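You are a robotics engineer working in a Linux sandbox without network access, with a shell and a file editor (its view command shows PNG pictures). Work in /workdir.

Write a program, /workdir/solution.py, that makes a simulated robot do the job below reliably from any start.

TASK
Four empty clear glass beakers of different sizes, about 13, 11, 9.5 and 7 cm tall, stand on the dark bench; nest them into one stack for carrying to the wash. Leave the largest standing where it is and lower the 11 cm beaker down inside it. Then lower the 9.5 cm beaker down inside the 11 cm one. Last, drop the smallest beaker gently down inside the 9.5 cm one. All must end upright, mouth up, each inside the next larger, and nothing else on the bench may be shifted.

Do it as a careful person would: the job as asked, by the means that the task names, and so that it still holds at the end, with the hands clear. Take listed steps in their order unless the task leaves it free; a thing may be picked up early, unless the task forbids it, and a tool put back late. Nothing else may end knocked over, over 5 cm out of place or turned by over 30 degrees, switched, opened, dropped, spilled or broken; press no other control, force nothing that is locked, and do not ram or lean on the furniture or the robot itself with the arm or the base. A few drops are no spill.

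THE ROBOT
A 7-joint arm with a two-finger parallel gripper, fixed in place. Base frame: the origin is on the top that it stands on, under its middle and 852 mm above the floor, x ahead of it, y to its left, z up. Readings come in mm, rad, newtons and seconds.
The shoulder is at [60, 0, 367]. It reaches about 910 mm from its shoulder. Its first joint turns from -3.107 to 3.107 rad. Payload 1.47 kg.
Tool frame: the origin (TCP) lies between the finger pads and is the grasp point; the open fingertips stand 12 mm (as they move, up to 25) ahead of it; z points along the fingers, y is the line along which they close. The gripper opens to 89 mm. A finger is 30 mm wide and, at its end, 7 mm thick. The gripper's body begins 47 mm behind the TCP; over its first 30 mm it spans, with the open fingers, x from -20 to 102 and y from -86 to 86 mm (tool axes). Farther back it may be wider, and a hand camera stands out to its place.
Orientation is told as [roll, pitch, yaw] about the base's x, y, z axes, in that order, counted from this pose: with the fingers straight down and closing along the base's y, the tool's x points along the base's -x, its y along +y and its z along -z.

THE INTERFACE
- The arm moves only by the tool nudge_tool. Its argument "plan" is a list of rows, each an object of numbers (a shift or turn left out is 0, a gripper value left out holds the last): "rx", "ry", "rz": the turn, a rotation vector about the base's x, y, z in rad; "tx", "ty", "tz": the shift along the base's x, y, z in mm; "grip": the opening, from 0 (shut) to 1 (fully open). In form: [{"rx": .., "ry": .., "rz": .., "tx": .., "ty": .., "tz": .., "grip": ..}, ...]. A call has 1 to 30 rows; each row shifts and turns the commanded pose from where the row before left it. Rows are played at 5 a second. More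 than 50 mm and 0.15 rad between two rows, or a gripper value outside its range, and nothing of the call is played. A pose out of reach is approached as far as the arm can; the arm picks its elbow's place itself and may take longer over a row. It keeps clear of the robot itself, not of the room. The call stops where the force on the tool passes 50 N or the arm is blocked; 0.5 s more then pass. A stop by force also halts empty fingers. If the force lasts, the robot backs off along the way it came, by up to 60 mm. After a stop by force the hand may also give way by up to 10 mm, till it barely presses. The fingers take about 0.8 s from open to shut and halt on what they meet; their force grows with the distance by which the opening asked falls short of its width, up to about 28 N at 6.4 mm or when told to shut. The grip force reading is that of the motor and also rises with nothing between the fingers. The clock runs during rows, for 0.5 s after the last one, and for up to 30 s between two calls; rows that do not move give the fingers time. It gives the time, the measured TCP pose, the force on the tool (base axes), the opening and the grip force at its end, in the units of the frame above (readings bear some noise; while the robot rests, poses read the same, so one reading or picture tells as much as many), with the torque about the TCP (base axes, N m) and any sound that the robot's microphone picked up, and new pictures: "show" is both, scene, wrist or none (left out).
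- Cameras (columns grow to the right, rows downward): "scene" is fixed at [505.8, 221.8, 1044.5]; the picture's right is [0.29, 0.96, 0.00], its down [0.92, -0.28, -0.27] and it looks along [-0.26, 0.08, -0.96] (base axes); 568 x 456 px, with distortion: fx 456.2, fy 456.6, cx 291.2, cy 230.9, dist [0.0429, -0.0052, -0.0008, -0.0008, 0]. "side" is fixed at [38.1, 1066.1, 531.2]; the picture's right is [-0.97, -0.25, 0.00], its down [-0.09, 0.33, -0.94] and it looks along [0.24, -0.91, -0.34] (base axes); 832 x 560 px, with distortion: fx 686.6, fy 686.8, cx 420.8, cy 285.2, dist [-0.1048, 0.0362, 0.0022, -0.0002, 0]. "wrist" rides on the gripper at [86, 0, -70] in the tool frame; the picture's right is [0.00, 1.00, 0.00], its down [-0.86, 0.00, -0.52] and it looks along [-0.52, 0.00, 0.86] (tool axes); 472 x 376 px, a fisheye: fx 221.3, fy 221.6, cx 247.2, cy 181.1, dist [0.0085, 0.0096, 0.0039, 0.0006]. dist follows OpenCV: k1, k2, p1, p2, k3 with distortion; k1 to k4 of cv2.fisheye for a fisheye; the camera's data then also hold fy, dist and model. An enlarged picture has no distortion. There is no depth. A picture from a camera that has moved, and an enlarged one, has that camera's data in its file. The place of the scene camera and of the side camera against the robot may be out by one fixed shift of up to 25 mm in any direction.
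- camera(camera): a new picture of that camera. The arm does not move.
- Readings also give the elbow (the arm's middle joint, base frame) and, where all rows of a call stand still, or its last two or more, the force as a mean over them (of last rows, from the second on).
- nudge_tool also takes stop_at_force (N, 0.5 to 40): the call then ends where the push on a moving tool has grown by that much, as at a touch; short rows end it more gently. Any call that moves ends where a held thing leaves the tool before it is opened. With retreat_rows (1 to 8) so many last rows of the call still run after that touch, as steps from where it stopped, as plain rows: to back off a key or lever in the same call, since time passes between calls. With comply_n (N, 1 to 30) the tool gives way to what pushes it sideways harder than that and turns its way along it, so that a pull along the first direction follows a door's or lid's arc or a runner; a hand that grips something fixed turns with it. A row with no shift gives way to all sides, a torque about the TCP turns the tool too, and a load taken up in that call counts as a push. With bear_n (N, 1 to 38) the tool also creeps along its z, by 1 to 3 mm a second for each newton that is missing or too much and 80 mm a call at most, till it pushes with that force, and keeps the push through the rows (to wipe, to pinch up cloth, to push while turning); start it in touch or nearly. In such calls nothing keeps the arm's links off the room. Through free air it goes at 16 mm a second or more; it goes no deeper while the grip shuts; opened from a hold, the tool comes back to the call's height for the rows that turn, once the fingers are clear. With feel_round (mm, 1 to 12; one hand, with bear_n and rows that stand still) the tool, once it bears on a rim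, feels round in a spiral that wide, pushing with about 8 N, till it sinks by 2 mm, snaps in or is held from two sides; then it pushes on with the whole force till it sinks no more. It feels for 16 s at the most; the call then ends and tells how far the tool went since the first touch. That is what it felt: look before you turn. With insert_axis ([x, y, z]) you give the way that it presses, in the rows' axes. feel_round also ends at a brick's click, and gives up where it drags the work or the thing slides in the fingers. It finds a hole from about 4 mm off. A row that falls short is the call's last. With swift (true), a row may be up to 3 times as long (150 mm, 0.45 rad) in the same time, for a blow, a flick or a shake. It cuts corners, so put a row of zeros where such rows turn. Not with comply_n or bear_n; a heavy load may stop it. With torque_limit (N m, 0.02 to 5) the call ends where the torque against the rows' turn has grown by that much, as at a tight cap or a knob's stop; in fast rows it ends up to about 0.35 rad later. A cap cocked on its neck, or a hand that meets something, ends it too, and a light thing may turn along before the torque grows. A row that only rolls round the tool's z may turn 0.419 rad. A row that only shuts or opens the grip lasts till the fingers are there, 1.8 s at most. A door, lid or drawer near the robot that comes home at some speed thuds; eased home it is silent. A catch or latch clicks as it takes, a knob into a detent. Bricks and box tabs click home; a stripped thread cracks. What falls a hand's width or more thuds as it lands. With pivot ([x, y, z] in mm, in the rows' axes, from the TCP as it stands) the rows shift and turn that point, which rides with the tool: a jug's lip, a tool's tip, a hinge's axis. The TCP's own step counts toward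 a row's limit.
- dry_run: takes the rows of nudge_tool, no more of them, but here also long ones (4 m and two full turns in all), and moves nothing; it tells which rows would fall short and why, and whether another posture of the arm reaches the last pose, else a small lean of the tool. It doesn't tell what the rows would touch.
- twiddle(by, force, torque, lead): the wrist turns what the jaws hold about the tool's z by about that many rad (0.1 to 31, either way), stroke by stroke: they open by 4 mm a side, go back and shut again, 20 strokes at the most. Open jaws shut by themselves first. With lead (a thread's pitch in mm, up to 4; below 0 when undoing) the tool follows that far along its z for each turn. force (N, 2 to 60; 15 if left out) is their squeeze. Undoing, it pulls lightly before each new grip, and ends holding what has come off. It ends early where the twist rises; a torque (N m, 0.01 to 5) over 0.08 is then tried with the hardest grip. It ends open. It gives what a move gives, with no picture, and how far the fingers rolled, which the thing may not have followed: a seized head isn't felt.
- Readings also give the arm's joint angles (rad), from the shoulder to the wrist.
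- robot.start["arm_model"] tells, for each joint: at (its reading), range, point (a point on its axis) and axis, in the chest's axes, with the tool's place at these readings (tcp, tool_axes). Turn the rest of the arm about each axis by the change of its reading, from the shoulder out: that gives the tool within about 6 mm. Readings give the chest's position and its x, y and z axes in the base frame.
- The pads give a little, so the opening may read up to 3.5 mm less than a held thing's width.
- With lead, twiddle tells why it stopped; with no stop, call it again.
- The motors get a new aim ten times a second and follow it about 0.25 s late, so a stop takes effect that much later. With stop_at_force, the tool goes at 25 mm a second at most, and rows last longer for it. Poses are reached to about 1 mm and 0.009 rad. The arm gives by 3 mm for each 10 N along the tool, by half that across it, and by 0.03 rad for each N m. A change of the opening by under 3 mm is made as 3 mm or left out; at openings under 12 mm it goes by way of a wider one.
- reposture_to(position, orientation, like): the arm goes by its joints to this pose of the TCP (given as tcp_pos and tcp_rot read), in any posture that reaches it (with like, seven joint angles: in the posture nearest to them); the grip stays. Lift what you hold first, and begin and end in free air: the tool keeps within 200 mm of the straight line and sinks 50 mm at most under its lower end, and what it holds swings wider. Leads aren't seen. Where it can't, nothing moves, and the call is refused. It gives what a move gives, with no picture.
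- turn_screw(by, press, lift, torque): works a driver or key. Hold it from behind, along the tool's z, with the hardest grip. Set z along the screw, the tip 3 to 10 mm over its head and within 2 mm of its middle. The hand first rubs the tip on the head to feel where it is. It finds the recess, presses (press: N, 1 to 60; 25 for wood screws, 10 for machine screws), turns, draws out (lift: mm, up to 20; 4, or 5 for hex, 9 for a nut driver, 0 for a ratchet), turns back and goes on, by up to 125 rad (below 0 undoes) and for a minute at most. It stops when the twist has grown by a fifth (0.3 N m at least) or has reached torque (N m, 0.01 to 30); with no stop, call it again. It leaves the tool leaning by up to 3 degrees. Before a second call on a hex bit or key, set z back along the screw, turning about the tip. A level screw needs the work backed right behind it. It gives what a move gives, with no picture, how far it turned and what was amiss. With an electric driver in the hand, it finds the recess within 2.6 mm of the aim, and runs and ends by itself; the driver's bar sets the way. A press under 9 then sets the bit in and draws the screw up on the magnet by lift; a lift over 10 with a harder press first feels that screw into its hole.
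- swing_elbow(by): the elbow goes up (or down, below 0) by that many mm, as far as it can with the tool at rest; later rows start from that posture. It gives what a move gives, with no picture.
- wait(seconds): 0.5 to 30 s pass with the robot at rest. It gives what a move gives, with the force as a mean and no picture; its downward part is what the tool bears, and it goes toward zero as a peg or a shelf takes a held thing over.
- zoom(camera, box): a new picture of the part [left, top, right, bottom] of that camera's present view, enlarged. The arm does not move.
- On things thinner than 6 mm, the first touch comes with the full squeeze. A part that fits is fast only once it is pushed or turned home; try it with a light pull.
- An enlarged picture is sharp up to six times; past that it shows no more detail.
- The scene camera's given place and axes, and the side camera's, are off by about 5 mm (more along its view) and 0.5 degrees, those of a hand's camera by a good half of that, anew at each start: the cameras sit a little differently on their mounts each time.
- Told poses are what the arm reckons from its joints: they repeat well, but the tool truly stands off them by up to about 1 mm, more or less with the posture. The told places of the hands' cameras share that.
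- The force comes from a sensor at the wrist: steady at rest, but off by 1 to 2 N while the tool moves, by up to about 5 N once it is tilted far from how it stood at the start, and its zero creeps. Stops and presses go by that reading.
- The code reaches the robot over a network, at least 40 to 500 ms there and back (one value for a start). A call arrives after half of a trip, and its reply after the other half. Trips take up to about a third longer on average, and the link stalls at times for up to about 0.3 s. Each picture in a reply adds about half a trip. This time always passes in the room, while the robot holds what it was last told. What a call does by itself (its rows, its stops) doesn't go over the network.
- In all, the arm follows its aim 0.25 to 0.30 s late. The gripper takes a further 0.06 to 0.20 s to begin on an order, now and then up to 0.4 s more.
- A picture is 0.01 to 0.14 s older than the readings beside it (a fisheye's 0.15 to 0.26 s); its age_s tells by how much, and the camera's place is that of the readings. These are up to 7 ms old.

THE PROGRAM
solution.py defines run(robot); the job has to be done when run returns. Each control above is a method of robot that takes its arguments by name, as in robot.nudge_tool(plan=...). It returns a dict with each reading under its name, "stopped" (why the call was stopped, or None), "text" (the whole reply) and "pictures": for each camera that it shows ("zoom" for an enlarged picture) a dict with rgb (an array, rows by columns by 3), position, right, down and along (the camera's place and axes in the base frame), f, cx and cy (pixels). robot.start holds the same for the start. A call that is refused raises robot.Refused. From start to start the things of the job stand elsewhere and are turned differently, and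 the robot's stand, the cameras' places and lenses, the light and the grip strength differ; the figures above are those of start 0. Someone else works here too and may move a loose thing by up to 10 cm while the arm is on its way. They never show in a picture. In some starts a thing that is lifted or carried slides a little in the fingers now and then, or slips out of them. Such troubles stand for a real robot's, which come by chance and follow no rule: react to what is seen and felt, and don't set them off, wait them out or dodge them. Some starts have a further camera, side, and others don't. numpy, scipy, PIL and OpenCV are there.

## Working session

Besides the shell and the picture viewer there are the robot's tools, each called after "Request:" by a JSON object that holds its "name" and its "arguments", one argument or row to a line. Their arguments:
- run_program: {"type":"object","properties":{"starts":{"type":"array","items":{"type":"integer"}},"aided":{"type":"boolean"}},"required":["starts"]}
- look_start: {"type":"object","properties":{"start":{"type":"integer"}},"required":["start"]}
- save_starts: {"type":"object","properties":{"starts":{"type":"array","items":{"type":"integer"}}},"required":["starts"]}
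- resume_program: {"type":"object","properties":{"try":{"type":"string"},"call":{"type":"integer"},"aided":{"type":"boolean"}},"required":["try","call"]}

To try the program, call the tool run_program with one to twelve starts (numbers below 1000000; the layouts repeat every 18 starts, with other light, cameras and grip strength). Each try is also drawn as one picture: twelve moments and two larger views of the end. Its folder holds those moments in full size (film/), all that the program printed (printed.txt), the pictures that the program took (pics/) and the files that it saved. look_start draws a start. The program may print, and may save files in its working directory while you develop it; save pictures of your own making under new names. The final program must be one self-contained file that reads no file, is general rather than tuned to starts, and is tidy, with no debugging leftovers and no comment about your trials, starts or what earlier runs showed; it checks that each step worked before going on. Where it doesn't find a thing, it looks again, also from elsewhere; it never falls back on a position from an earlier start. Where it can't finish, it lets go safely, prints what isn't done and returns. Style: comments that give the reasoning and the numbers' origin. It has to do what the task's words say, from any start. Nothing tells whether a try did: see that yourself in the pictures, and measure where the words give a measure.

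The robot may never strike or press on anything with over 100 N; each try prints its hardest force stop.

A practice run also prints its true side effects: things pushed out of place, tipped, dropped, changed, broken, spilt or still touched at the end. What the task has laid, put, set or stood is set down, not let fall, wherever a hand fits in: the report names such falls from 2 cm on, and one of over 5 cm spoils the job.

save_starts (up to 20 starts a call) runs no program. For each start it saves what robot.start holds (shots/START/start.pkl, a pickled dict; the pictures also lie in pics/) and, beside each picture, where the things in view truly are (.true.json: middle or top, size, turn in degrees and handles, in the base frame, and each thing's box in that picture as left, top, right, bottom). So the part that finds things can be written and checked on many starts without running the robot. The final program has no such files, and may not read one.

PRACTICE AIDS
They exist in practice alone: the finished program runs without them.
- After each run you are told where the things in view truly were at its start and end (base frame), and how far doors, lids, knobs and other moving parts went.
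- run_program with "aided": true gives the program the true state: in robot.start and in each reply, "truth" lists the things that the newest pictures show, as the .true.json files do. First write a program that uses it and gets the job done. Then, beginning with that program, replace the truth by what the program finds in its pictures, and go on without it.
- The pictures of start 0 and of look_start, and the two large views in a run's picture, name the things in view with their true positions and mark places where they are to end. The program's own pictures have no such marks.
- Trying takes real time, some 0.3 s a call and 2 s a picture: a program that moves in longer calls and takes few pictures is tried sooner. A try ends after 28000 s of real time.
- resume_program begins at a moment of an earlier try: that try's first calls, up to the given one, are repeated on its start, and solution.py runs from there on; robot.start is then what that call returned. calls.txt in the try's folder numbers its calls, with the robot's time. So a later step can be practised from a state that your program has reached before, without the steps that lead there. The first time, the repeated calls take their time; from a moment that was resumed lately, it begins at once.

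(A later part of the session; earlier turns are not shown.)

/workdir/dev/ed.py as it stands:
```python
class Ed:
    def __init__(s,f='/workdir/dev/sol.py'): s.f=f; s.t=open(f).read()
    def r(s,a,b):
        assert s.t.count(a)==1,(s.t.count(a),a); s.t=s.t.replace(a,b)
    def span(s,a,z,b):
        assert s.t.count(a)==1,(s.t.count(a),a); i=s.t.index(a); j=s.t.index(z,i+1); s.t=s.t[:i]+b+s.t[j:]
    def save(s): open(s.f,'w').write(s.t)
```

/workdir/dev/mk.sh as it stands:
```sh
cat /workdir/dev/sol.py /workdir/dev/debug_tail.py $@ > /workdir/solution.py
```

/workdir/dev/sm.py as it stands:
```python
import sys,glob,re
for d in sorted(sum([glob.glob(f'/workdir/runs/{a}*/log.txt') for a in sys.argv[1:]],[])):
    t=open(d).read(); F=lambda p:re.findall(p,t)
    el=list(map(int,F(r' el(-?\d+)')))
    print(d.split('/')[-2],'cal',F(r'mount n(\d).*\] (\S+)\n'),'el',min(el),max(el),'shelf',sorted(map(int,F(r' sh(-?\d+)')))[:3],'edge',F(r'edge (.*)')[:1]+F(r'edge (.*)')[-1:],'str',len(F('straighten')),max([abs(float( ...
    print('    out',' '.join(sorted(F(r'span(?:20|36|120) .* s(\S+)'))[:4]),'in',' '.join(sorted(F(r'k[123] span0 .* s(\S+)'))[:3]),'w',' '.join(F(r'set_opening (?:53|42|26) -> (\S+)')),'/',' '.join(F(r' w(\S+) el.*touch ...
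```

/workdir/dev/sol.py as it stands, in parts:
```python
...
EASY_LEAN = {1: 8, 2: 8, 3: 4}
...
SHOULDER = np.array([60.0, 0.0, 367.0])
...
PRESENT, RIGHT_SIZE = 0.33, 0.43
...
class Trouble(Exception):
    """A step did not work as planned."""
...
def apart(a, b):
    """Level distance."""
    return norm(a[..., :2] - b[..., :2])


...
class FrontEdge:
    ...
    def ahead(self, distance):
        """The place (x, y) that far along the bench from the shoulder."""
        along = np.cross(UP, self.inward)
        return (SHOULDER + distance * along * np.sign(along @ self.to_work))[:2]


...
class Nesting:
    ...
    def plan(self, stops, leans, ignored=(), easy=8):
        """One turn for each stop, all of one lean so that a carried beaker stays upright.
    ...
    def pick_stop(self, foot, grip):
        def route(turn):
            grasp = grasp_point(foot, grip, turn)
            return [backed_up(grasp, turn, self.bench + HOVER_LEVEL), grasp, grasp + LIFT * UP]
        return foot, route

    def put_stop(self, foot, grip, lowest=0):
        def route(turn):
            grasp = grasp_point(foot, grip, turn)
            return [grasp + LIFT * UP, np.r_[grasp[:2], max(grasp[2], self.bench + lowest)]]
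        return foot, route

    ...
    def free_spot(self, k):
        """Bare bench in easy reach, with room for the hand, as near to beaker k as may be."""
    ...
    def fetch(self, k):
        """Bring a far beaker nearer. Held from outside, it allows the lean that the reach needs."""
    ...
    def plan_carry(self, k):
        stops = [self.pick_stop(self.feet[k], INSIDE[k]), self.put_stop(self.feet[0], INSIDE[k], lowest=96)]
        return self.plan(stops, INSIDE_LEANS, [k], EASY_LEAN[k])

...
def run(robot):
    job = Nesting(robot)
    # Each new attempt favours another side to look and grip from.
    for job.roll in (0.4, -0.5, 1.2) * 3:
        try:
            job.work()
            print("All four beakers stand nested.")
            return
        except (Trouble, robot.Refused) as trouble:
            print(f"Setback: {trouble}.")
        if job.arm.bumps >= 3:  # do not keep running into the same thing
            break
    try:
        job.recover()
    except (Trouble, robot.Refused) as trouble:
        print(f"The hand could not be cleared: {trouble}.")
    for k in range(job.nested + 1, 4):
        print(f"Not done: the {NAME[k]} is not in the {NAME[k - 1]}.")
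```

Request:
{"name": "run_program", "arguments": {
  "starts": [49,51,53,34,44]
}}

```text
start 49: the program ran to its end; ended at 192 s after 107 calls; force stops 0; side effects: none; picture: runs/019_start49/film.png
truly, at the start (base frame, mm): glass beaker middle [263.0, 442.0, 50.0], turned -122.0 degrees; beaker top [365.0, 194.0, -1.0], turned -65.0 degrees; dirty glass beaker middle [117.0, 265.0, 42.0], turned 39.0 degrees; beaker top [263.0, 442.0, -1.0], turned -122.0 degrees; glass beaker middle [468.0, 267.0, 30.0], turned 41.0 degrees; dirty beaker top [117.0, 265.0, -1.0], turned 39.0 degrees
truly, at the end (base frame, mm): glass beaker middle [364.0, 194.0, 54.0], turned -155.0 degrees; beaker top [365.0, 194.0, -1.0], turned -65.0 degrees; dirty glass beaker middle [365.0, 195.0, 50.0], turned -7.0 degrees; beaker top [364.0, 194.0, 3.0], turned -155.0 degrees; glass beaker middle [363.0, 195.0, 42.0], turned 41.0 degrees; dirty beaker top [365.0, 195.0, 7.0], turned -7.0 degrees; glass beaker middle [365.0, 194.0, 58.0], turned -65.0 degrees; ring binder middle [433.0, -122.0, 154.0], turned -130.0 degrees; safety goggles middle [652.0, 125.0, 32.0], turned -130.0 degrees; pen middle [514.0, 6.0, 0.0], turned -40.0 degrees; ring binder middle [378.0, -187.0, 154.0], turned -130.0 degrees; rubber stamp middle [582.0, 477.0, 34.0], turned -130.0 degrees
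truly, parts that move: stapler arm turns from 0 (shut) to 9 (open) degrees: -0 at the start, -0 to -0 on the way, -0 at the end; sixth assay bench cabinet top drawer slides from 0 (shut) to 430 (open) mm: 0 at the start, 0 to 0 on the way, 0 at the end
All four beakers stand nested.

start 51: the program ran to its end; ended at 227 s after 131 calls; force stops 0; side effects: none; picture: runs/019_start51/film.png
truly, at the start (base frame, mm): glass beaker middle [455.0, 504.0, 47.0], turned -145.0 degrees; beaker top [256.0, 123.0, -4.0], turned 121.0 degrees; dirty glass beaker middle [317.0, 571.0, 39.0], turned 141.0 degrees; beaker top [455.0, 504.0, -4.0], turned -145.0 degrees; glass beaker middle [518.0, 231.0, 27.0], turned 61.0 degrees; dirty beaker top [317.0, 571.0, -4.0], turned 141.0 degrees
truly, at the end (base frame, mm): glass beaker middle [256.0, 123.0, 51.0], turned -164.0 degrees; beaker top [256.0, 123.0, -4.0], turned 122.0 degrees; dirty glass beaker middle [256.0, 123.0, 47.0], turned 107.0 degrees; beaker top [256.0, 123.0, 0.0], turned -164.0 degrees; glass beaker middle [255.0, 124.0, 39.0], turned 135.0 degrees; dirty beaker top [256.0, 123.0, 4.0], turned 107.0 degrees; glass beaker middle [256.0, 123.0, 55.0], turned 122.0 degrees; ring binder middle [402.0, -110.0, 151.0], turned -134.0 degrees; ring binder middle [343.0, -171.0, 151.0], turned -134.0 degrees; ring binder middle [284.0, -233.0, 151.0], turned -134.0 degrees; pen middle [491.0, 12.0, -3.0], turned -44.0 degrees; ring binder middle [226.0, -294.0, 151.0], turned -134.0 degrees; safety goggles middle [638.0, 121.0, 29.0], turned -134.0 degrees
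truly, parts that move: stapler arm turns from 0 (shut) to 9 (open) degrees: -0 at the start, -0 to -0 on the way, -0 at the end; sixth assay bench cabinet top drawer slides from 0 (shut) to 430 (open) mm: 0 at the start, 0 to 0 on the way, 0 at the end
All four beakers stand nested.

start 53: the program ran to its end; ended at 255 s after 141 calls; force stops 0; side effects: none; picture: runs/019_start53/film.png
truly, at the start (base frame, mm): glass beaker middle [355.0, 230.0, 47.0], turned 165.0 degrees; beaker top [457.0, -102.0, -4.0], turned 152.0 degrees; dirty glass beaker middle [579.0, -24.0, 39.0], turned -97.0 degrees; beaker top [355.0, 230.0, -4.0], turned 165.0 degrees; glass beaker middle [843.0, -121.0, 27.0], turned 156.0 degrees; dirty beaker top [579.0, -24.0, -4.0], turned -97.0 degrees; ring binder middle [175.0, -293.0, 151.0], turned -175.0 degrees; ring binder middle [90.0, -300.0, 151.0], turned -175.0 degrees; pen middle [322.0, -260.0, -3.0], turned -85.0 degrees; ring binder middle [5.0, -308.0, 151.0], turned -175.0 degrees; glass beaker middle [457.0, -102.0, 55.0], turned 152.0 degrees; safety goggles middle [504.0, -275.0, 29.0], turned -175.0 degrees; tip box middle [436.0, -269.0, 674.0], turned -176.0 degrees; ring binder middle [-79.0, -315.0, 151.0], turned -175.0 degrees
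truly, at the end (base frame, mm): glass beaker middle [457.0, -102.0, 51.0], turned 60.0 degrees; beaker top [457.0, -102.0, -4.0], turned 153.0 degrees; dirty glass beaker middle [458.0, -102.0, 47.0], turned -161.0 degrees; beaker top [457.0, -102.0, 0.0], turned 60.0 degrees; glass beaker middle [455.0, -106.0, 39.0], turned 137.0 degrees; dirty beaker top [458.0, -102.0, 4.0], turned -161.0 degrees; glass beaker middle [457.0, -102.0, 55.0], turned 153.0 degrees; safety goggles middle [504.0, -275.0, 29.0], turned -175.0 degrees; pen middle [322.0, -260.0, -3.0], turned -85.0 degrees; ring binder middle [175.0, -293.0, 151.0], turned -175.0 degrees; stapler arm middle [769.0, -222.0, 33.0], turned to -0.0 degrees (shut 0.0, open 9.0); tip box middle [436.0, -269.0, 674.0], turned -176.0 degrees; stapler middle [771.0, -222.0, 8.0], turned -155.0 degrees; ring binder middle [90.0, -300.0, 151.0], turned -175.0 degrees; tip box middle [582.0, -255.0, 674.0], turned -178.0 degrees; rubber stamp middle [804.0, -28.0, 31.0], turned -175.0 degrees
truly, parts that move: stapler arm turns from 0 (shut) to 9 (open) degrees: -0 at the start, -0 to -0 on the way, -0 at the end; sixth assay bench cabinet top drawer slides from 0 (shut) to 430 (open) mm: 0 at the start, 0 to 0 on the way, 0 at the end; fifth assay bench cabinet drawer slides from 0 (shut) to 430 (open) mm: 0 at the start, 0 to 0 on the way, 0 at the end
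Setback: the views of the 9.5 cm beaker disagree.
All four beakers stand nested.

start 34: the program ran to its end; ended at 242 s after 124 calls; force stops 0; side effects: none; picture: runs/019_start34/film.png
truly, at the start (base frame, mm): glass beaker middle [542.0, 285.0, 49.0], turned -162.0 degrees; beaker top [319.0, 304.0, -3.0], turned -143.0 degrees; dirty glass beaker middle [364.0, 126.0, 41.0], turned 154.0 degrees; beaker top [542.0, 285.0, -3.0], turned -162.0 degrees; glass beaker middle [494.0, 387.0, 28.0], turned -29.0 degrees; dirty beaker top [364.0, 126.0, -3.0], turned 154.0 degrees; ring binder middle [446.0, -108.0, 152.0], turned -135.0 degrees; ring binder middle [386.0, -168.0, 152.0], turned -135.0 degrees; ring binder middle [325.0, -228.0, 152.0], turned -135.0 degrees; ring binder middle [265.0, -288.0, 152.0], turned -135.0 degrees; pen middle [538.0, 12.0, -2.0], turned -45.0 degrees; glass beaker middle [319.0, 304.0, 57.0], turned -143.0 degrees
truly, at the end (base frame, mm): glass beaker middle [319.0, 304.0, 53.0], turned -144.0 degrees; beaker top [319.0, 304.0, -3.0], turned -144.0 degrees; dirty glass beaker middle [318.0, 304.0, 49.0], turned 112.0 degrees; beaker top [319.0, 304.0, 1.0], turned -144.0 degrees; glass beaker middle [317.0, 307.0, 40.0], turned -23.0 degrees; dirty beaker top [318.0, 304.0, 5.0], turned 112.0 degrees; glass beaker middle [319.0, 304.0, 57.0], turned -144.0 degrees; rubber stamp middle [628.0, 454.0, 32.0], turned -135.0 degrees; ring binder middle [446.0, -108.0, 152.0], turned -135.0 degrees
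truly, parts that move: stapler arm turns from 0 (shut) to 9 (open) degrees: -0 at the start, -0 to -0 on the way, -0 at the end; sixth assay bench cabinet top drawer slides from 0 (shut) to 430 (open) mm: 0 at the start, 0 to 0 on the way, 0 at the end
All four beakers stand nested.

start 44: the program ran to its end; ended at 218 s after 126 calls; force stops 0; side effects: none; picture: runs/019_start44/film.png
truly, at the start (base frame, mm): glass beaker middle [434.0, -182.0, 54.0], turned -176.0 degrees; beaker top [273.0, -150.0, 3.0], turned -126.0 degrees; dirty glass beaker middle [733.0, -178.0, 46.0], turned 136.0 degrees; beaker top [434.0, -182.0, 3.0], turned -176.0 degrees; glass beaker middle [378.0, 67.0, 34.0], turned 154.0 degrees; dirty beaker top [733.0, -178.0, 3.0], turned 136.0 degrees; glass beaker middle [273.0, -150.0, 62.0], turned -126.0 degrees; rubber stamp middle [169.0, 17.0, 38.0], turned 0.0 degrees
truly, at the end (base frame, mm): glass beaker middle [273.0, -150.0, 58.0], turned 174.0 degrees; beaker top [273.0, -149.0, 3.0], turned -126.0 degrees; dirty glass beaker middle [273.0, -149.0, 54.0], turned 116.0 degrees; beaker top [273.0, -150.0, 7.0], turned 174.0 degrees; glass beaker middle [274.0, -150.0, 46.0], turned 107.0 degrees; dirty beaker top [273.0, -149.0, 11.0], turned 116.0 degrees; glass beaker middle [273.0, -149.0, 62.0], turned -126.0 degrees; rubber stamp middle [169.0, 17.0, 38.0], turned 0.0 degrees; batch card middle [89.0, -154.0, 0.0], turned 0.0 degrees
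truly, parts that move: stapler arm turns from 0 (shut) to 9 (open) degrees: -0 at the start, -0 to -0 on the way, -0 at the end; sixth assay bench cabinet top drawer slides from 0 (shut) to 430 (open) mm: 0 at the start, 0 to 0 on the way, 0 at the end
All four beakers stand nested.
```

```bash
cd /workdir && python dev/sm.py 019 | cut -c1-330
```

```text
019_start34 cal [('6', '1.9')] el -29 136 shelf [-13, 90, 91] edge ['-46 230', '-46 220'] str 5 1.35 plans - [(2,-0.9),(2,0.3)] -
    out 0.60 0.65 0.66 0.68 in 0.24 0.61 0.68 w 47.7 36.5 22.1 / 48.0 36.0 22.7 sway 0.68 [1.2 0. ] 0.89 [0. 0.6] 0.81 [0.6 0.6] touch 106.9 100.0 98.9
019_start44 cal [('6', '0.7')] el -84 72 shelf [105, 106, 110] edge ['90 280', '90 280'] str 6 0.63 plans - - -
    out 0.43 0.51 0.51 0.55 in 0.22 0.42 0.44 w 46.8 35.5 22.4 / 46.8 35.2 21.2 sway 0.43 [ 1.2 -1.2 ] 0.56 [ 0.6 -0.6 ] 0.69 [0. 0.6] touch 106.5 99.7 96.9
019_start49 cal [('6', '0.5')] el -47 31 shelf [58, 59, 86] edge ['-40 210', '-40 210'] str 5 0.28 plans - - -
    out 0.52 0.74 0.74 0.77 in 0.28 0.69 0.69 w 47.2 36.8 22.1 / 47.7 36.8 20.8 sway 0.74 [1.2 1.8] 0.92 [0.6 1.8] 0.81 [-1.2 -0.6 ] touch 106.7 100.6 96.6
019_start51 cal [('5', '0.8')] el -63 38 shelf [51, 51, 51] edge ['-46 290', '-44 250'] str 3 0.48 plans - - [(4,1.5),(4,0.3)]
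    out 0.53 0.57 0.58 0.64 in 0.18 0.71 0.73 w 47.9 35.3 20.6 / 47.9 35.3 20.3 sway 0.58 [0.6 1.8] 0.47 [1.2 0. ] 0.29 [1.2 0. ] touch 106.2 100.0 95.0
019_start53 cal [('4', '3.5'), ('5', '0.9')] el -75 97 shelf [5, 44, 48] edge ['-86 270', '-86 270'] str 7 0.83 plans [(2,-0.6),(2,0.3)] [(2,-0.6),(2,0.3)] None [(26,0.3),(26,0.6)] [(4,1.2),(4,1.2)]
    out 0.42 0.46 0.47 0.53 in 0.20 0.56 0.59 w 46.8 36.4 21.2 / 46.8 36.7 51.8 21.2 sway 0.77 [0. 0. 0.] 0.87 [1.2 2.4] 0.23 [ 0. -4.8 ] touch 106.6 100.8 46.9 95.4
```

```bash
cd /workdir && head -62 runs/019_start53/log.txt | sed 's/err\[[^]]*\]//; s/F\[[^]]*\]//' | cut -c1-110; grep -E 'straighten|el-?([5-9][0-9]|1..) ' runs/019_start44/log.txt runs/019_start34/log.txt -h | sed 's/err\[[^]]*\]//; s/F\[[^]]*\]//' | cut -c1-110
```

```text
   0.0 scan_room 0.42:3[ 856. -121.] 0.36:0[ 472. -100.] 0.34:0[ 472. -100.] 0.32:1[379. 230.] 0.26:2[595. -25
  11.1 play [578.7  36.3 310.2]  sh5 w88.9 el-22    
  12.1 play [578.7  36.3 290. ]  sh115 w88.9 el-24    
  13.6 straighten q3 0.46 0.01 d0.3 
  13.6 survey edge -86 270
  13.6 plan [(14, 0.0)]
  15.8 play [689.6 -38.4 290. ]  sh78 w88.9 el3    
  17.7 play [ 800.5 -112.6  290. ]  sh54 w88.9 el0    
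  17.7 survey edge -86 270
  17.7 fit k3 span36 [ 841.6 -122.8   -6.5] d[-14.4  -1.8  -1.5] s0.81
  17.7 plan [(0, 2.4)]
  21.4 play [ 636.6 -106.4  290. ]  sh49 w88.9 el26    
  22.5 straighten q3 -0.31 -0.04 d0.2 
  25.4 play [ 472. -100.  290.]  sh55 w88.9 el-4    
  25.4 survey edge -86 270
  25.4 fit k0 span36 [ 456.5 -100.4   -6.7] d[-15.5  -0.4  -1.7] s0.55
  25.4 plan [(0, 0.3)]
  29.5 play [425.4  65.  289.6]  sh64 w88.9 el-2    
  32.8 play [379. 230. 290.]  sh119 w88.9 el4    
  32.8 survey edge -86 270
  32.8 fit k1 span36 [355.7 228.9  -4.8] d[-23.3  -1.1   0.2] s0.85
  32.8 plan [(0, 0.3)]
  35.6 play [487.2 102.6 290.4]  sh132 w88.9 el-2    
  37.7 play [595. -25. 290.]  sh87 w88.9 el15    
  38.9 straighten q3 -0.24 0.00 d0.1 
  38.9 survey edge -86 270
  38.9 fit k2 span36 [578.2 -25.7  -5. ] d[-16.8  -0.7  -0. ] s0.83
  38.9 plan [(0, 0.3)]
  41.1 play [578.2 -25.7 225. ]  sh85 w88.9 el0    
  42.8 play [ 5.45e+02 -5.00e-01  2.25e+02]  sh85 w88.9 el0    
  42.8 fit k2 span20 [577.4 -24.8  -6.4] d[-0.8  0.9 -1.4] s0.78
  46.1 play [572.4 -46.2 195. ]  sh59 w88.9 el9    
  46.1 fit k2 span20 [576.7 -25.9  -3.5] d[-1.5 -0.1  1.5] s0.42
  48.2 play [583.5  -7.2 185. ]  sh58 w88.9 el21    
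  49.2 straighten q3 -0.22 -0.05 d0.3 
  49.2 fit k2 span20 [577.8 -24.2 -11.5] d[-0.4  1.5 -6.5] s0.53
  53.4 play [578.2 -25.7 175. ]  sh84 w88.9 el-26    
  53.4 fit k2 span20 [579.2 -25.5  -5.1] d[ 1.   0.2 -0.1] s0.90
  55.7 play [607.6  -7.7 225. ]  sh85 w88.9 el-38    
  55.7 fit k2 span20 [580.7 -25.3  -4.9] d[2.5 0.5 0.1] s0.73
  55.7 mount n4 [577.8 -25.4  85.5] [-0.  -0.1  2.9 -4.9  1.2  1.1] 3.5
  55.7 plan [(0, 0.3)]
  58.6 play [578.2 -25.7 290. ]  sh87 w88.9 el-14    
  58.6 survey edge -86 270
  58.6 fit k2 span36 [578.1 -25.7  -5.4] d[-0.2  0.1 -0.4] s0.78
  58.6 plan [(0, -0.6)]
  61.5 play [ 456.1 -100.7  225. ]  sh68 w88.9 el3    
  64.3 play [435.  -76.8 225. ]  sh68 w88.9 el44    
  64.3 fit k0 span20 [ 455.5 -102.5   -6.5] d[-0.6 -1.9 -1.5] s0.73
  67.6 play [ 449.2 -113.8  195. ]  sh49 w88.9 el1    
  67.6 fit k0 span20 [ 455.6 -101.8   -5.5] d[-0.5 -1.1 -0.5] s0.47
  69.7 play [461.9 -89.3 185. ]  sh49 w88.9 el-16    
  69.7 fit k0 span20 [ 456.2 -101.1   -5.8] d[ 0.2 -0.4 -0.8] s0.60
  73.8 play [ 456.1 -100.7  175. ]  sh59 w88.9 el-10    
  73.8 fit k0 span20 [ 456.9 -103.4   -5. ] d[ 0.9 -2.7 -0. ] s0.81
  76.3 play [480.8 -91.6 225. ]  sh59 w88.9 el-34    
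  76.3 fit k0 span20 [ 458.2 -103.8   -5.3] d[ 2.1 -3.1 -0.3] s0.73
  76.3 mount n5 [ 457.2 -102.2  119.8] [-0.6 -0.9  1.3 -0.9  5.1  2.4] 0.9
  76.3 plan [(0, -0.6)]
  78.1 play [ 456.1 -100.7  182.8]  sh61 w88.9 el-10    
  78.1 fit k0 span20 [ 457.6 -101.8   -6.8] d[ 1.6 -1.1  0.5] s0.76
  78.1 fit k0 span0 [ 457.6 -101.8   -6.8] d[0.3 0.1 0.4] s0.77
  14.9 straighten q3 0.63 -0.00 d0.6 
  30.5 straighten q3 -0.21 -0.08 d0.3 
  48.8 play [328.   86.5 225. ]  sh134 w88.7 el72    
  49.9 straighten q3 0.39 0.19 d0.1 
  56.9 straighten q3 0.39 0.04 d0.5 
  65.4 play [389.7  34.2 185. ]  sh157 w88.7 el-84    
  70.4 straighten q3 -0.49 0.01 d0.5 
  76.6 straighten q3 -0.27 -0.11 d0.3 
  11.3 play [434.1 361.2 356.3]  sh-13 w88.8 el124    
  12.9 play [434.1 361.2 290. ]  sh154 w88.8 el136    
  14.4 straighten q3 -1.35 -0.89 d0.4 
  16.8 play [523. 290. 290.]  sh91 w88.8 el74    
  19.8 straighten q3 -0.89 -0.13 d0.5 
  69.0 straighten q3 -0.22 -0.07 d0.5 
 101.6 straighten q3 0.24 0.04 d0.6 
 175.6 straighten q3 0.29 0.12 d0.2 
```

```bash
cd /workdir && grep -H -B1 span120 runs/01[5679]*/log.txt | cut -c1-130; grep -H -E 'span(20|36) .* s0\.[0-3]' runs/01[5679]*/log.txt | grep -v start49 | cut -c1-130; grep -l -i -E 'slip|left the|moved' runs/*/printed.txt runs/*/calls.txt runs/*/log.txt
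```

```text
runs/017_start40/log.txt-  24.6 fit k3 span36 [ 15.6 413.9  -2. ] d[11.6 42.9  3. ] s0.17
runs/017_start40/log.txt:  24.6 fit k3 span120 [ 54.6 387.4  13.4] d[50.6 16.4 18.4] s0.23
--
runs/017_start46/log.txt-  23.6 fit k1 span36 [570.4 555.    8.5] d[-9.6 -2.  13.5] s0.40
runs/017_start46/log.txt:  23.6 fit k1 span120 [570.1 554.2   6.1] d[-9.9 -2.8 11.1] s0.69
runs/015_start14/log.txt:  35.7 fit k2 span20 [283.6 472.5  -2.4] d[-0.4  2.3  2.6] s0.38
runs/016_start43/log.txt:  37.4 fit k2 span20 [256.4 472.6  -2.1] d[ 1.3 -0.   2.9] s0.33
runs/017_start40/log.txt:  24.6 fit k3 span36 [ 15.6 413.9  -2. ] d[11.6 42.9  3. ] s0.17
runs/017_start45/log.txt:  33.7 fit k1 span20 [310.9 516.3   8.4] d[ 3.7 -1.1 13.4] s0.23
runs/017_start48/log.txt:  31.1 fit k0 span20 [483.  222.4  -3. ] d[-1.8 -6.6  2. ] s0.39
runs/018_start34/printed.txt
```

```bash
cd /workdir && cat > /tmp/e3.py <<'E'
import sys; sys.path.insert(0,'/workdir/dev')
from ed import Ed
e=Ed()
e.r('''            if abs((self.state["elbow"] - SHOULDER) @ left) > 60:
''','''            aside, twist = abs((self.state["elbow"] - SHOULDER) @ left), abs(self.state["joint angles"][2])
            if aside > (60 if twist < 0.8 else 15):
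''')
e.r('''                raise Trouble("something is in the way on the bench")
''','''                self.map.mark_taken(foot)
                self.feet[self.carried] = self.free_spot(self.carried)
                raise Trouble("something is in the way on the bench")
''')
e.r('''    def room(self):
''','''    def mark_taken(self, place):
        self.taken |= apart(self.CELLS, place) < 90

    def room(self):
''')
e.r('''        self.tall = cKDTree(self.CELLS[:0])
''','''        self.taken = np.zeros(len(self.CELLS), bool)
        self.tall = cKDTree(self.CELLS[:0])
''')
e.r("return cKDTree(self.CELLS[~bare])","return cKDTree(self.CELLS[self.taken | ~bare])")
e.r('''    def pick_stop(self, foot, grip):
''','''    def pick_stop(self, foot, grip):
        """A stop for plan(): in along the fingers, then straight up."""
''')
e.r('''    def put_stop(self, foot, grip, lowest=0):
''','''    def put_stop(self, foot, grip, lowest=0):
        """A stop for plan(): straight down, the TCP staying `lowest` over the bench."""
''')
e.r('''    def plan_carry(self, k):
''','''    def plan_carry(self, k):
        """The turns for taking beaker k and for lowering it into the stack, whose rim halts the TCP at 96."""
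''')
e.span('''        # The fingers nearly fill the smallest''','''            self.fetch(k)''','''        # The fingers nearly fill the smallest beaker, so that it would tilt if they leant to reach it.
        farther = apart(self.feet[k], SHOULDER) > apart(self.feet[0], SHOULDER)
        if turns is None or (k == 3 and farther and turns[0][0] > np.radians(EASY_LEAN[k] + 1)):
''')
e.r('''a beaker still held goes back where it stood."""''','''a beaker still held is stood back on the bench."""''')
e.save()
E
python /tmp/e3.py; cat > dev/hook1.py <<'E'

# wrong beliefs, to exercise the recovery paths
_look=Nesting.look; _n={}
def _bad(s,k,guess,span,least=PRESENT):
    r=_look(s,k,guess,span,least)
    if span==20 and r:
        key=(k,s.carried); _n[key]=_n.get(key,0)+1
        a=s.edge.ahead(1)-SHOULDER[:2]; a=np.r_[a,0]
        off={((1,None),1):38,((2,None),1):-85,((3,None),1):9,((0,1),1):12,((0,2),1):7,((0,3),1):95}.get((key,_n[key]))
        if off: s.feet[k]=s.feet[k]+off*a; print('belief off',key,off)
        if (key,_n[key])==((0,2),2): print('stack unseen'); s.feet[0]=s.feet[0]+90*a; return False
    return r
Nesting.look=_bad
E
sh dev/mk.sh dev/hook1.py
```

```text
(no output)
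```

Request:
{"name": "run_program", "arguments": {
  "starts": [47],
  "aided": true
}}

```text
start 47: the program ran to its end; ended at 362 s after 217 calls; force stops 0; side effects: none; picture: runs/020_start47/film.png
truly, at the start (base frame, mm): glass beaker middle [358.0, 482.0, 50.0], turned -13.0 degrees; beaker top [297.0, 289.0, -2.0], turned -20.0 degrees; dirty glass beaker middle [185.0, 396.0, 42.0], turned -102.0 degrees; beaker top [358.0, 482.0, -2.0], turned -13.0 degrees; glass beaker middle [644.0, 301.0, 29.0], turned 168.0 degrees; dirty beaker top [185.0, 396.0, -2.0], turned -102.0 degrees; glass beaker middle [297.0, 289.0, 58.0], turned -20.0 degrees
truly, at the end (base frame, mm): glass beaker middle [296.0, 288.0, 54.0], turned 32.0 degrees; beaker top [297.0, 288.0, -2.0], turned -20.0 degrees; dirty glass beaker middle [296.0, 289.0, 50.0], turned -21.0 degrees; beaker top [296.0, 288.0, 2.0], turned 32.0 degrees; glass beaker middle [644.0, 301.0, 29.0], turned 167.0 degrees; dirty beaker top [296.0, 289.0, 6.0], turned -21.0 degrees; stapler arm middle [794.0, 345.0, 35.0], turned to -0.0 degrees (shut 0.0, open 9.0); safety goggles middle [630.0, 130.0, 32.0], turned -134.0 degrees; stapler middle [795.0, 347.0, 10.0], turned -114.0 degrees; rubber stamp middle [596.0, 501.0, 33.0], turned -134.0 degrees; glass beaker middle [297.0, 288.0, 58.0], turned -20.0 degrees; pen middle [485.0, 20.0, -1.0], turned -44.0 degrees; batch card middle [511.0, 658.0, -5.0], turned -134.0 degrees
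truly, parts that move: stapler arm turns from 0 (shut) to 9 (open) degrees: -0 at the start, -0 to -0 on the way, -0 at the end; sixth assay bench cabinet top drawer slides from 0 (shut) to 430 (open) mm: 0 at the start, 0 to 0 on the way, 0 at the end
belief off (1, None) 38
Setback: the fingers met something at the 11 cm beaker.
Setback: the 11 cm beaker was not where it had been.
belief off (0, 1) 12
Setback: the 11 cm beaker caught on the way down.
belief off (2, None) -85
Setback: the fingers found no hold on the 9.5 cm beaker.
Setback: the 9.5 cm beaker was not where it had been.
belief off (0, 2) 7
Setback: the 9.5 cm beaker caught on the way down.
stack unseen
Setback: the stack was not where it had been.
Setback: the 13 cm beaker was not where it had been.
belief off (3, None) 9
Setback: the fingers met something at the 7 cm beaker.
Not done: the 7 cm beaker is not in the 9.5 cm beaker.
```

```bash
cd /workdir && sed -i 's/(0.4, -0.5, 1.2) \* 3/(0.4, -0.5, 1.2) * 4/' dev/sol.py && sh dev/mk.sh
```

```text
(no output)
```

Request:
{"name": "run_program", "arguments": {
  "starts": [54,55,56,57,58,59,60,61,62,63,64,65]
}}

```text
start 54: the program ran to its end; ended at 310 s after 233 calls; force stops 0; side effects: none; picture: runs/021_start54/film.png
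truly, at the start (base frame, mm): glass beaker middle [440.0, 356.0, 55.0], turned -153.0 degrees; beaker top [258.0, 157.0, 4.0], turned -27.0 degrees; dirty glass beaker middle [117.0, 297.0, 47.0], turned -122.0 degrees; beaker top [440.0, 356.0, 4.0], turned -153.0 degrees; glass beaker middle [594.0, 300.0, 35.0], turned 141.0 degrees; dirty beaker top [117.0, 297.0, 4.0], turned -122.0 degrees; ring binder middle [418.0, -117.0, 159.0], turned -137.0 degrees; ring binder middle [356.0, -174.0, 159.0], turned -137.0 degrees; ring binder middle [293.0, -232.0, 159.0], turned -137.0 degrees; ring binder middle [231.0, -290.0, 159.0], turned -137.0 degrees; glass beaker middle [258.0, 157.0, 63.0], turned -27.0 degrees
truly, at the end (base frame, mm): glass beaker middle [257.0, 158.0, 59.0], turned -158.0 degrees; beaker top [258.0, 158.0, 4.0], turned -27.0 degrees; dirty glass beaker middle [257.0, 159.0, 55.0], turned -162.0 degrees; beaker top [257.0, 158.0, 8.0], turned -158.0 degrees; glass beaker middle [256.0, 161.0, 47.0], turned 149.0 degrees; dirty beaker top [257.0, 159.0, 12.0], turned -162.0 degrees; glass beaker middle [258.0, 158.0, 63.0], turned -27.0 degrees; ring binder middle [418.0, -117.0, 159.0], turned -137.0 degrees; ring binder middle [356.0, -174.0, 159.0], turned -137.0 degrees; ring binder middle [293.0, -232.0, 159.0], turned -137.0 degrees; pen middle [515.0, 0.0, 5.0], turned -47.0 degrees
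truly, parts that move: stapler arm turns from 0 (shut) to 9 (open) degrees: -0 at the start, -0 to -0 on the way, -0 at the end; sixth assay bench cabinet top drawer slides from 0 (shut) to 430 (open) mm: 0 at the start, 0 to 0 on the way, 0 at the end
All four beakers stand nested.

start 55: the program ran to its end; ended at 230 s after 121 calls; force stops 0; side effects: none; picture: runs/021_start55/film.png
truly, at the start (base frame, mm): glass beaker middle [326.0, 473.0, 53.0], turned 37.0 degrees; beaker top [560.0, 522.0, 1.0], turned -75.0 degrees; dirty glass beaker middle [293.0, 293.0, 45.0], turned 155.0 degrees; beaker top [326.0, 473.0, 1.0], turned 37.0 degrees; glass beaker middle [693.0, 423.0, 32.0], turned 39.0 degrees; dirty beaker top [293.0, 293.0, 1.0], turned 155.0 degrees
truly, at the end (base frame, mm): glass beaker middle [560.0, 522.0, 57.0], turned 23.0 degrees; beaker top [559.0, 522.0, 1.0], turned -75.0 degrees; dirty glass beaker middle [560.0, 522.0, 53.0], turned 150.0 degrees; beaker top [560.0, 522.0, 5.0], turned 23.0 degrees; glass beaker middle [561.0, 525.0, 44.0], turned 51.0 degrees; dirty beaker top [560.0, 522.0, 9.0], turned 150.0 degrees; glass beaker middle [559.0, 522.0, 61.0], turned -75.0 degrees; rubber stamp middle [705.0, 578.0, 36.0], turned -135.0 degrees; batch card middle [530.0, 644.0, -2.0], turned -135.0 degrees; stapler arm middle [803.0, 322.0, 38.0], turned to -0.0 degrees (shut 0.0, open 9.0); stapler middle [803.0, 324.0, 13.0], turned -115.0 degrees; gel imager power switch middle [874.0, 779.0, 176.0], turned to 10.0 degrees (shut -10.0, open 10.0)
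truly, parts that move: stapler arm turns from 0 (shut) to 9 (open) degrees: -0 at the start, -0 to -0 on the way, -0 at the end; gel imager power switch turns from -10 (shut) to 10 (open) degrees: 10 at the start, 10 to 10 on the way, 10 at the end; sixth assay bench cabinet top drawer slides from 0 (shut) to 430 (open) mm: 0 at the start, 0 to 0 on the way, 0 at the end; fifth assay bench cabinet drawer slides from 0 (shut) to 430 (open) mm: 0 at the start, 0 to 0 on the way, 0 at the end
All four beakers stand nested.

start 56: the program ran to its end; ended at 193 s after 108 calls; force stops 0; side effects: none; picture: runs/021_start56/film.png
truly, at the start (base frame, mm): glass beaker middle [387.0, 497.0, 47.0], turned -142.0 degrees; beaker top [385.0, 189.0, -5.0], turned -42.0 degrees; dirty glass beaker middle [289.0, 389.0, 38.0], turned -22.0 degrees; beaker top [387.0, 497.0, -5.0], turned -142.0 degrees; glass beaker middle [502.0, 294.0, 26.0], turned 13.0 degrees; dirty beaker top [289.0, 389.0, -5.0], turned -22.0 degrees; ring binder middle [372.0, -143.0, 150.0], turned -138.0 degrees; ring binder middle [309.0, -200.0, 150.0], turned -138.0 degrees; glass beaker middle [385.0, 189.0, 55.0], turned -42.0 degrees; ring binder middle [246.0, -257.0, 150.0], turned -138.0 degrees; pen middle [470.0, -28.0, -4.0], turned -48.0 degrees; safety goggles middle [624.0, 70.0, 28.0], turned -138.0 degrees
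truly, at the end (base frame, mm): glass beaker middle [384.0, 189.0, 51.0], turned -169.0 degrees; beaker top [384.0, 189.0, -5.0], turned -42.0 degrees; dirty glass beaker middle [384.0, 190.0, 46.0], turned -51.0 degrees; beaker top [384.0, 189.0, -1.0], turned -169.0 degrees; glass beaker middle [384.0, 193.0, 38.0], turned 10.0 degrees; dirty beaker top [384.0, 190.0, 3.0], turned -51.0 degrees; glass beaker middle [384.0, 189.0, 55.0], turned -42.0 degrees; safety goggles middle [624.0, 70.0, 28.0], turned -138.0 degrees; ring binder middle [372.0, -143.0, 150.0], turned -138.0 degrees; pen middle [470.0, -28.0, -4.0], turned -48.0 degrees; ring binder middle [309.0, -200.0, 150.0], turned -138.0 degrees
truly, parts that move: stapler arm turns from 0 (shut) to 9 (open) degrees: -0 at the start, -0 to -0 on the way, -0 at the end; sixth assay bench cabinet top drawer slides from 0 (shut) to 430 (open) mm: 0 at the start, 0 to 0 on the way, 0 at the end
All four beakers stand nested.

start 57: the program ran to its end; ended at 195 s after 107 calls; force stops 0; side effects: none; picture: runs/021_start57/film.png
truly, at the start (base frame, mm): glass beaker middle [613.0, 516.0, 50.0], turned -62.0 degrees; beaker top [400.0, 323.0, -1.0], turned -131.0 degrees; dirty glass beaker middle [579.0, 378.0, 42.0], turned -125.0 degrees; beaker top [613.0, 516.0, -1.0], turned -62.0 degrees; glass beaker middle [531.0, 161.0, 30.0], turned 160.0 degrees; dirty beaker top [579.0, 378.0, -1.0], turned -125.0 degrees; glass beaker middle [400.0, 323.0, 58.0], turned -131.0 degrees
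truly, at the end (base frame, mm): glass beaker middle [401.0, 323.0, 54.0], turned -62.0 degrees; beaker top [400.0, 323.0, -1.0], turned -132.0 degrees; dirty glass beaker middle [402.0, 323.0, 50.0], turned -117.0 degrees; beaker top [401.0, 323.0, 3.0], turned -62.0 degrees; glass beaker middle [400.0, 323.0, 42.0], turned -127.0 degrees; dirty beaker top [402.0, 323.0, 7.0], turned -117.0 degrees; glass beaker middle [400.0, 323.0, 58.0], turned -132.0 degrees; safety goggles middle [675.0, 108.0, 32.0], turned -135.0 degrees; pen middle [527.0, 1.0, 0.0], turned -45.0 degrees
truly, parts that move: stapler arm turns from 0 (shut) to 9 (open) degrees: -0 at the start, -0 to -0 on the way, -0 at the end; sixth assay bench cabinet top drawer slides from 0 (shut) to 430 (open) mm: 0 at the start, 0 to 0 on the way, 0 at the end
All four beakers stand nested.

start 58: the program ran to its end; ended at 228 s after 129 calls; force stops 0; side effects: none; picture: runs/021_start58/film.png
truly, at the start (base frame, mm): glass beaker middle [514.0, 450.0, 54.0], turned -74.0 degrees; beaker top [411.0, 297.0, 3.0], turned 38.0 degrees; dirty glass beaker middle [162.0, 329.0, 46.0], turned -156.0 degrees; beaker top [514.0, 450.0, 3.0], turned -74.0 degrees; glass beaker middle [746.0, 417.0, 34.0], turned -178.0 degrees; dirty beaker top [162.0, 329.0, 3.0], turned -156.0 degrees
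truly, at the end (base frame, mm): glass beaker middle [411.0, 296.0, 58.0], turned -79.0 degrees; beaker top [411.0, 296.0, 3.0], turned 38.0 degrees; dirty glass beaker middle [412.0, 296.0, 54.0], turned 171.0 degrees; beaker top [411.0, 296.0, 7.0], turned -79.0 degrees; glass beaker middle [409.0, 295.0, 46.0], turned 167.0 degrees; dirty beaker top [412.0, 296.0, 11.0], turned 171.0 degrees; glass beaker middle [411.0, 296.0, 62.0], turned 38.0 degrees; safety goggles middle [675.0, 57.0, 36.0], turned -138.0 degrees; rubber stamp middle [693.0, 518.0, 38.0], turned -138.0 degrees
truly, parts that move: stapler arm turns from 0 (shut) to 9 (open) degrees: -0 at the start, -0 to -0 on the way, -0 at the end; gel imager power switch turns from -10 (shut) to 10 (open) degrees: 10 at the start, 10 to 10 on the way, 10 at the end; sixth assay bench cabinet top drawer slides from 0 (shut) to 430 (open) mm: 0 at the start, 0 to 0 on the way, 0 at the end; fifth assay bench cabinet drawer slides from 0 (shut) to 430 (open) mm: 0 at the start, 0 to 0 on the way, 0 at the end; gel imager drawer slides from 0 (shut) to 170 (open) mm: 0 at the start, 0 to 0 on the way, 0 at the end
All four beakers stand nested.

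start 59: the program ran to its end; ended at 207 s after 110 calls; force stops 0; side effects: none; picture: runs/021_start59/film.png
truly, at the start (base frame, mm): glass beaker middle [411.0, 361.0, 50.0], turned -85.0 degrees; beaker top [190.0, 261.0, -2.0], turned 9.0 degrees; dirty glass beaker middle [348.0, 212.0, 42.0], turned -47.0 degrees; beaker top [411.0, 361.0, -2.0], turned -85.0 degrees; glass beaker middle [630.0, 242.0, 29.0], turned 3.0 degrees; dirty beaker top [348.0, 212.0, -2.0], turned -47.0 degrees; media bottle middle [449.0, -132.0, 734.0], turned -148.0 degrees; ring binder middle [375.0, -198.0, 153.0], turned -140.0 degrees; media bottle middle [363.0, -206.0, 734.0], turned -160.0 degrees; ring binder middle [310.0, -253.0, 153.0], turned -140.0 degrees
truly, at the end (base frame, mm): glass beaker middle [189.0, 262.0, 54.0], turned -68.0 degrees; beaker top [189.0, 262.0, -2.0], turned 9.0 degrees; dirty glass beaker middle [188.0, 262.0, 50.0], turned -20.0 degrees; beaker top [189.0, 262.0, 2.0], turned -68.0 degrees; glass beaker middle [188.0, 265.0, 41.0], turned 42.0 degrees; dirty beaker top [188.0, 262.0, 6.0], turned -20.0 degrees; glass beaker middle [189.0, 262.0, 58.0], turned 9.0 degrees
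truly, parts that move: stapler arm turns from 0 (shut) to 9 (open) degrees: -0 at the start, -0 to -0 on the way, -0 at the end; sixth assay bench cabinet top drawer slides from 0 (shut) to 430 (open) mm: 0 at the start, 0 to 0 on the way, 0 at the end
All four beakers stand nested.

start 60: the program ran to its end; ended at 227 s after 106 calls; force stops 0; side effects: none; picture: runs/021_start60/film.png
truly, at the start (base frame, mm): glass beaker middle [433.0, 511.0, 54.0], turned -43.0 degrees; beaker top [348.0, 200.0, 3.0], turned -127.0 degrees; dirty glass beaker middle [198.0, 348.0, 46.0], turned -56.0 degrees; beaker top [433.0, 511.0, 3.0], turned -43.0 degrees; glass beaker middle [568.0, 277.0, 34.0], turned -168.0 degrees; dirty beaker top [198.0, 348.0, 3.0], turned -56.0 degrees
truly, at the end (base frame, mm): glass beaker middle [348.0, 200.0, 58.0], turned -62.0 degrees; beaker top [348.0, 200.0, 3.0], turned -127.0 degrees; dirty glass beaker middle [348.0, 201.0, 54.0], turned -90.0 degrees; beaker top [348.0, 200.0, 7.0], turned -62.0 degrees; glass beaker middle [349.0, 200.0, 46.0], turned -162.0 degrees; dirty beaker top [348.0, 201.0, 11.0], turned -90.0 degrees; glass beaker middle [348.0, 200.0, 62.0], turned -127.0 degrees; ring binder middle [435.0, -120.0, 158.0], turned -134.0 degrees; pen middle [525.0, 1.0, 4.0], turned -44.0 degrees; ring binder middle [376.0, -181.0, 158.0], turned -134.0 degrees; safety goggles middle [672.0, 110.0, 36.0], turned -134.0 degrees
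truly, parts that move: stapler arm turns from 0 (shut) to 9 (open) degrees: -0 at the start, -0 to -0 on the way, -0 at the end; sixth assay bench cabinet top drawer slides from 0 (shut) to 430 (open) mm: 0 at the start, 0 to 0 on the way, 0 at the end
All four beakers stand nested.

start 61: the program ran to its end; ended at 179 s after 104 calls; force stops 0; side effects: none; picture: runs/021_start61/film.png
truly, at the start (base frame, mm): glass beaker middle [408.0, 399.0, 55.0], turned 122.0 degrees; beaker top [397.0, 227.0, 3.0], turned 40.0 degrees; dirty glass beaker middle [256.0, 473.0, 47.0], turned 180.0 degrees; beaker top [408.0, 399.0, 3.0], turned 122.0 degrees; glass beaker middle [515.0, 465.0, 34.0], turned -139.0 degrees; dirty beaker top [256.0, 473.0, 3.0], turned 180.0 degrees; glass beaker middle [397.0, 227.0, 63.0], turned 40.0 degrees
truly, at the end (base frame, mm): glass beaker middle [396.0, 228.0, 59.0], turned 107.0 degrees; beaker top [397.0, 228.0, 3.0], turned 39.0 degrees; dirty glass beaker middle [394.0, 229.0, 55.0], turned 146.0 degrees; beaker top [396.0, 228.0, 7.0], turned 107.0 degrees; glass beaker middle [392.0, 229.0, 46.0], turned -151.0 degrees; dirty beaker top [394.0, 229.0, 11.0], turned 146.0 degrees; glass beaker middle [397.0, 228.0, 63.0], turned 39.0 degrees; safety goggles middle [647.0, 99.0, 37.0], turned -138.0 degrees; ring binder middle [395.0, -115.0, 158.0], turned -138.0 degrees; pen middle [493.0, 0.0, 4.0], turned -48.0 degrees; ring binder middle [332.0, -172.0, 158.0], turned -138.0 degrees
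truly, parts that move: stapler arm turns from 0 (shut) to 9 (open) degrees: -0 at the start, -0 to -0 on the way, -0 at the end; sixth assay bench cabinet top drawer slides from 0 (shut) to 430 (open) mm: 0 at the start, 0 to 0 on the way, 0 at the end; fifth assay bench cabinet drawer slides from 0 (shut) to 430 (open) mm: 0 at the start, 0 to 0 on the way, 0 at the end
All four beakers stand nested.

start 62: the program ran to its end; ended at 203 s after 118 calls; force stops 0; side effects: none; picture: runs/021_start62/film.png
truly, at the start (base frame, mm): glass beaker middle [434.0, -182.0, 50.0], turned -176.0 degrees; beaker top [273.0, -150.0, -1.0], turned -126.0 degrees; dirty glass beaker middle [733.0, -178.0, 42.0], turned 136.0 degrees; beaker top [434.0, -182.0, -1.0], turned -176.0 degrees; glass beaker middle [378.0, 67.0, 30.0], turned 154.0 degrees; dirty beaker top [733.0, -178.0, -1.0], turned 136.0 degrees; glass beaker middle [273.0, -150.0, 58.0], turned -126.0 degrees
truly, at the end (base frame, mm): glass beaker middle [275.0, -147.0, 54.0], turned 174.0 degrees; beaker top [275.0, -148.0, -1.0], turned -126.0 degrees; dirty glass beaker middle [276.0, -146.0, 50.0], turned 117.0 degrees; beaker top [275.0, -147.0, 3.0], turned 174.0 degrees; glass beaker middle [278.0, -146.0, 42.0], turned 114.0 degrees; dirty beaker top [276.0, -146.0, 7.0], turned 117.0 degrees; glass beaker middle [275.0, -148.0, 58.0], turned -126.0 degrees; rubber stamp middle [169.0, 17.0, 34.0], turned 0.0 degrees; batch card middle [89.0, -154.0, -4.0], turned 0.0 degrees
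truly, parts that move: stapler arm turns from 0 (shut) to 9 (open) degrees: -0 at the start, -0 to -0 on the way, -0 at the end; sixth assay bench cabinet top drawer slides from 0 (shut) to 430 (open) mm: 0 at the start, 0 to 0 on the way, 0 at the end
All four beakers stand nested.

start 63: the program ran to its end; ended at 229 s after 131 calls; force stops 0; side effects: none; picture: runs/021_start63/film.png
truly, at the start (base frame, mm): glass beaker middle [309.0, 520.0, 51.0], turned 72.0 degrees; beaker top [514.0, 456.0, -1.0], turned 102.0 degrees; dirty glass beaker middle [300.0, 260.0, 43.0], turned -120.0 degrees; beaker top [309.0, 520.0, -1.0], turned 72.0 degrees; glass beaker middle [681.0, 436.0, 30.0], turned -115.0 degrees; dirty beaker top [300.0, 260.0, -1.0], turned -120.0 degrees; ring binder middle [379.0, -136.0, 154.0], turned -136.0 degrees; safety goggles middle [623.0, 87.0, 33.0], turned -136.0 degrees; tip box middle [566.0, 48.0, 677.0], turned -136.0 degrees; pen middle [473.0, -17.0, 0.0], turned -46.0 degrees; ring binder middle [318.0, -195.0, 154.0], turned -136.0 degrees; tip box middle [670.0, 152.0, 677.0], turned -139.0 degrees; media bottle middle [447.0, -64.0, 735.0], turned -144.0 degrees; ring binder middle [258.0, -254.0, 154.0], turned -136.0 degrees
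truly, at the end (base frame, mm): glass beaker middle [515.0, 457.0, 55.0], turned 53.0 degrees; beaker top [515.0, 456.0, -1.0], turned 102.0 degrees; dirty glass beaker middle [513.0, 457.0, 51.0], turned -122.0 degrees; beaker top [515.0, 457.0, 3.0], turned 53.0 degrees; glass beaker middle [512.0, 458.0, 42.0], turned -108.0 degrees; dirty beaker top [513.0, 457.0, 7.0], turned -122.0 degrees; glass beaker middle [515.0, 456.0, 59.0], turned 102.0 degrees; rubber stamp middle [624.0, 545.0, 34.0], turned -136.0 degrees; batch card middle [523.0, 619.0, -4.0], turned -136.0 degrees; stapler arm middle [794.0, 296.0, 36.0], turned to -0.0 degrees (shut 0.0, open 9.0); stapler middle [795.0, 297.0, 11.0], turned -116.0 degrees; safety goggles middle [623.0, 87.0, 33.0], turned -136.0 degrees
truly, parts that move: stapler arm turns from 0 (shut) to 9 (open) degrees: -0 at the start, -0 to -0 on the way, -0 at the end; gel imager power switch turns from -10 (shut) to 10 (open) degrees: 10 at the start, 10 to 10 on the way, 10 at the end; sixth assay bench cabinet top drawer slides from 0 (shut) to 430 (open) mm: 0 at the start, 0 to 0 on the way, 0 at the end; fifth assay bench cabinet drawer slides from 0 (shut) to 430 (open) mm: 0 at the start, 0 to 0 on the way, 0 at the end
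All four beakers stand nested.

start 64: the program ran to its end; ended at 244 s after 131 calls; force stops 0; side effects: none; picture: runs/021_start64/film.png
truly, at the start (base frame, mm): glass beaker middle [568.0, 553.0, 47.0], turned -83.0 degrees; beaker top [354.0, 184.0, -5.0], turned -146.0 degrees; dirty glass beaker middle [110.0, 331.0, 39.0], turned 54.0 degrees; beaker top [568.0, 553.0, -5.0], turned -83.0 degrees; glass beaker middle [552.0, 305.0, 26.0], turned 177.0 degrees; dirty beaker top [110.0, 331.0, -5.0], turned 54.0 degrees
truly, at the end (base frame, mm): glass beaker middle [354.0, 185.0, 51.0], turned -117.0 degrees; beaker top [354.0, 185.0, -5.0], turned -146.0 degrees; dirty glass beaker middle [354.0, 184.0, 47.0], turned 6.0 degrees; beaker top [354.0, 185.0, -1.0], turned -117.0 degrees; glass beaker middle [354.0, 185.0, 38.0], turned 177.0 degrees; dirty beaker top [354.0, 184.0, 3.0], turned 6.0 degrees; glass beaker middle [354.0, 185.0, 55.0], turned -146.0 degrees; ring binder middle [407.0, -139.0, 150.0], turned -132.0 degrees; safety goggles middle [634.0, 101.0, 28.0], turned -132.0 degrees; pen middle [491.0, -14.0, -4.0], turned -42.0 degrees; ring binder middle [350.0, -202.0, 150.0], turned -132.0 degrees
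truly, parts that move: stapler arm turns from 0 (shut) to 9 (open) degrees: -0 at the start, -0 to -0 on the way, -0 at the end; gel imager power switch turns from -10 (shut) to 10 (open) degrees: 10 at the start, 10 to 10 on the way, 10 at the end; sixth assay bench cabinet top drawer slides from 0 (shut) to 430 (open) mm: 0 at the start, 0 to 0 on the way, 0 at the end; fifth assay bench cabinet drawer slides from 0 (shut) to 430 (open) mm: 0 at the start, 0 to 0 on the way, 0 at the end
All four beakers stand nested.

start 65: the program ran to its end; ended at 210 s after 104 calls; force stops 0; side effects: none; picture: runs/021_start65/film.png
truly, at the start (base frame, mm): glass beaker middle [358.0, 482.0, 51.0], turned -13.0 degrees; beaker top [297.0, 289.0, 0.0], turned -20.0 degrees; dirty glass beaker middle [185.0, 396.0, 43.0], turned -102.0 degrees; beaker top [358.0, 482.0, 0.0], turned -13.0 degrees; glass beaker middle [644.0, 301.0, 31.0], turned 168.0 degrees; dirty beaker top [185.0, 396.0, 0.0], turned -102.0 degrees; glass beaker middle [297.0, 289.0, 59.0], turned -20.0 degrees
truly, at the end (base frame, mm): glass beaker middle [297.0, 288.0, 55.0], turned -21.0 degrees; beaker top [297.0, 289.0, 0.0], turned -20.0 degrees; dirty glass beaker middle [297.0, 289.0, 51.0], turned -124.0 degrees; beaker top [297.0, 288.0, 4.0], turned -21.0 degrees; glass beaker middle [298.0, 287.0, 43.0], turned -11.0 degrees; dirty beaker top [297.0, 289.0, 8.0], turned -124.0 degrees; glass beaker middle [297.0, 289.0, 59.0], turned -20.0 degrees; ring binder middle [396.0, -102.0, 155.0], turned -134.0 degrees; safety goggles middle [630.0, 130.0, 33.0], turned -134.0 degrees; pen middle [485.0, 20.0, 1.0], turned -44.0 degrees
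truly, parts that move: stapler arm turns from 0 (shut) to 9 (open) degrees: -0 at the start, -0 to -0 on the way, -0 at the end; sixth assay bench cabinet top drawer slides from 0 (shut) to 430 (open) mm: 0 at the start, 0 to 0 on the way, 0 at the end
All four beakers stand nested.
```

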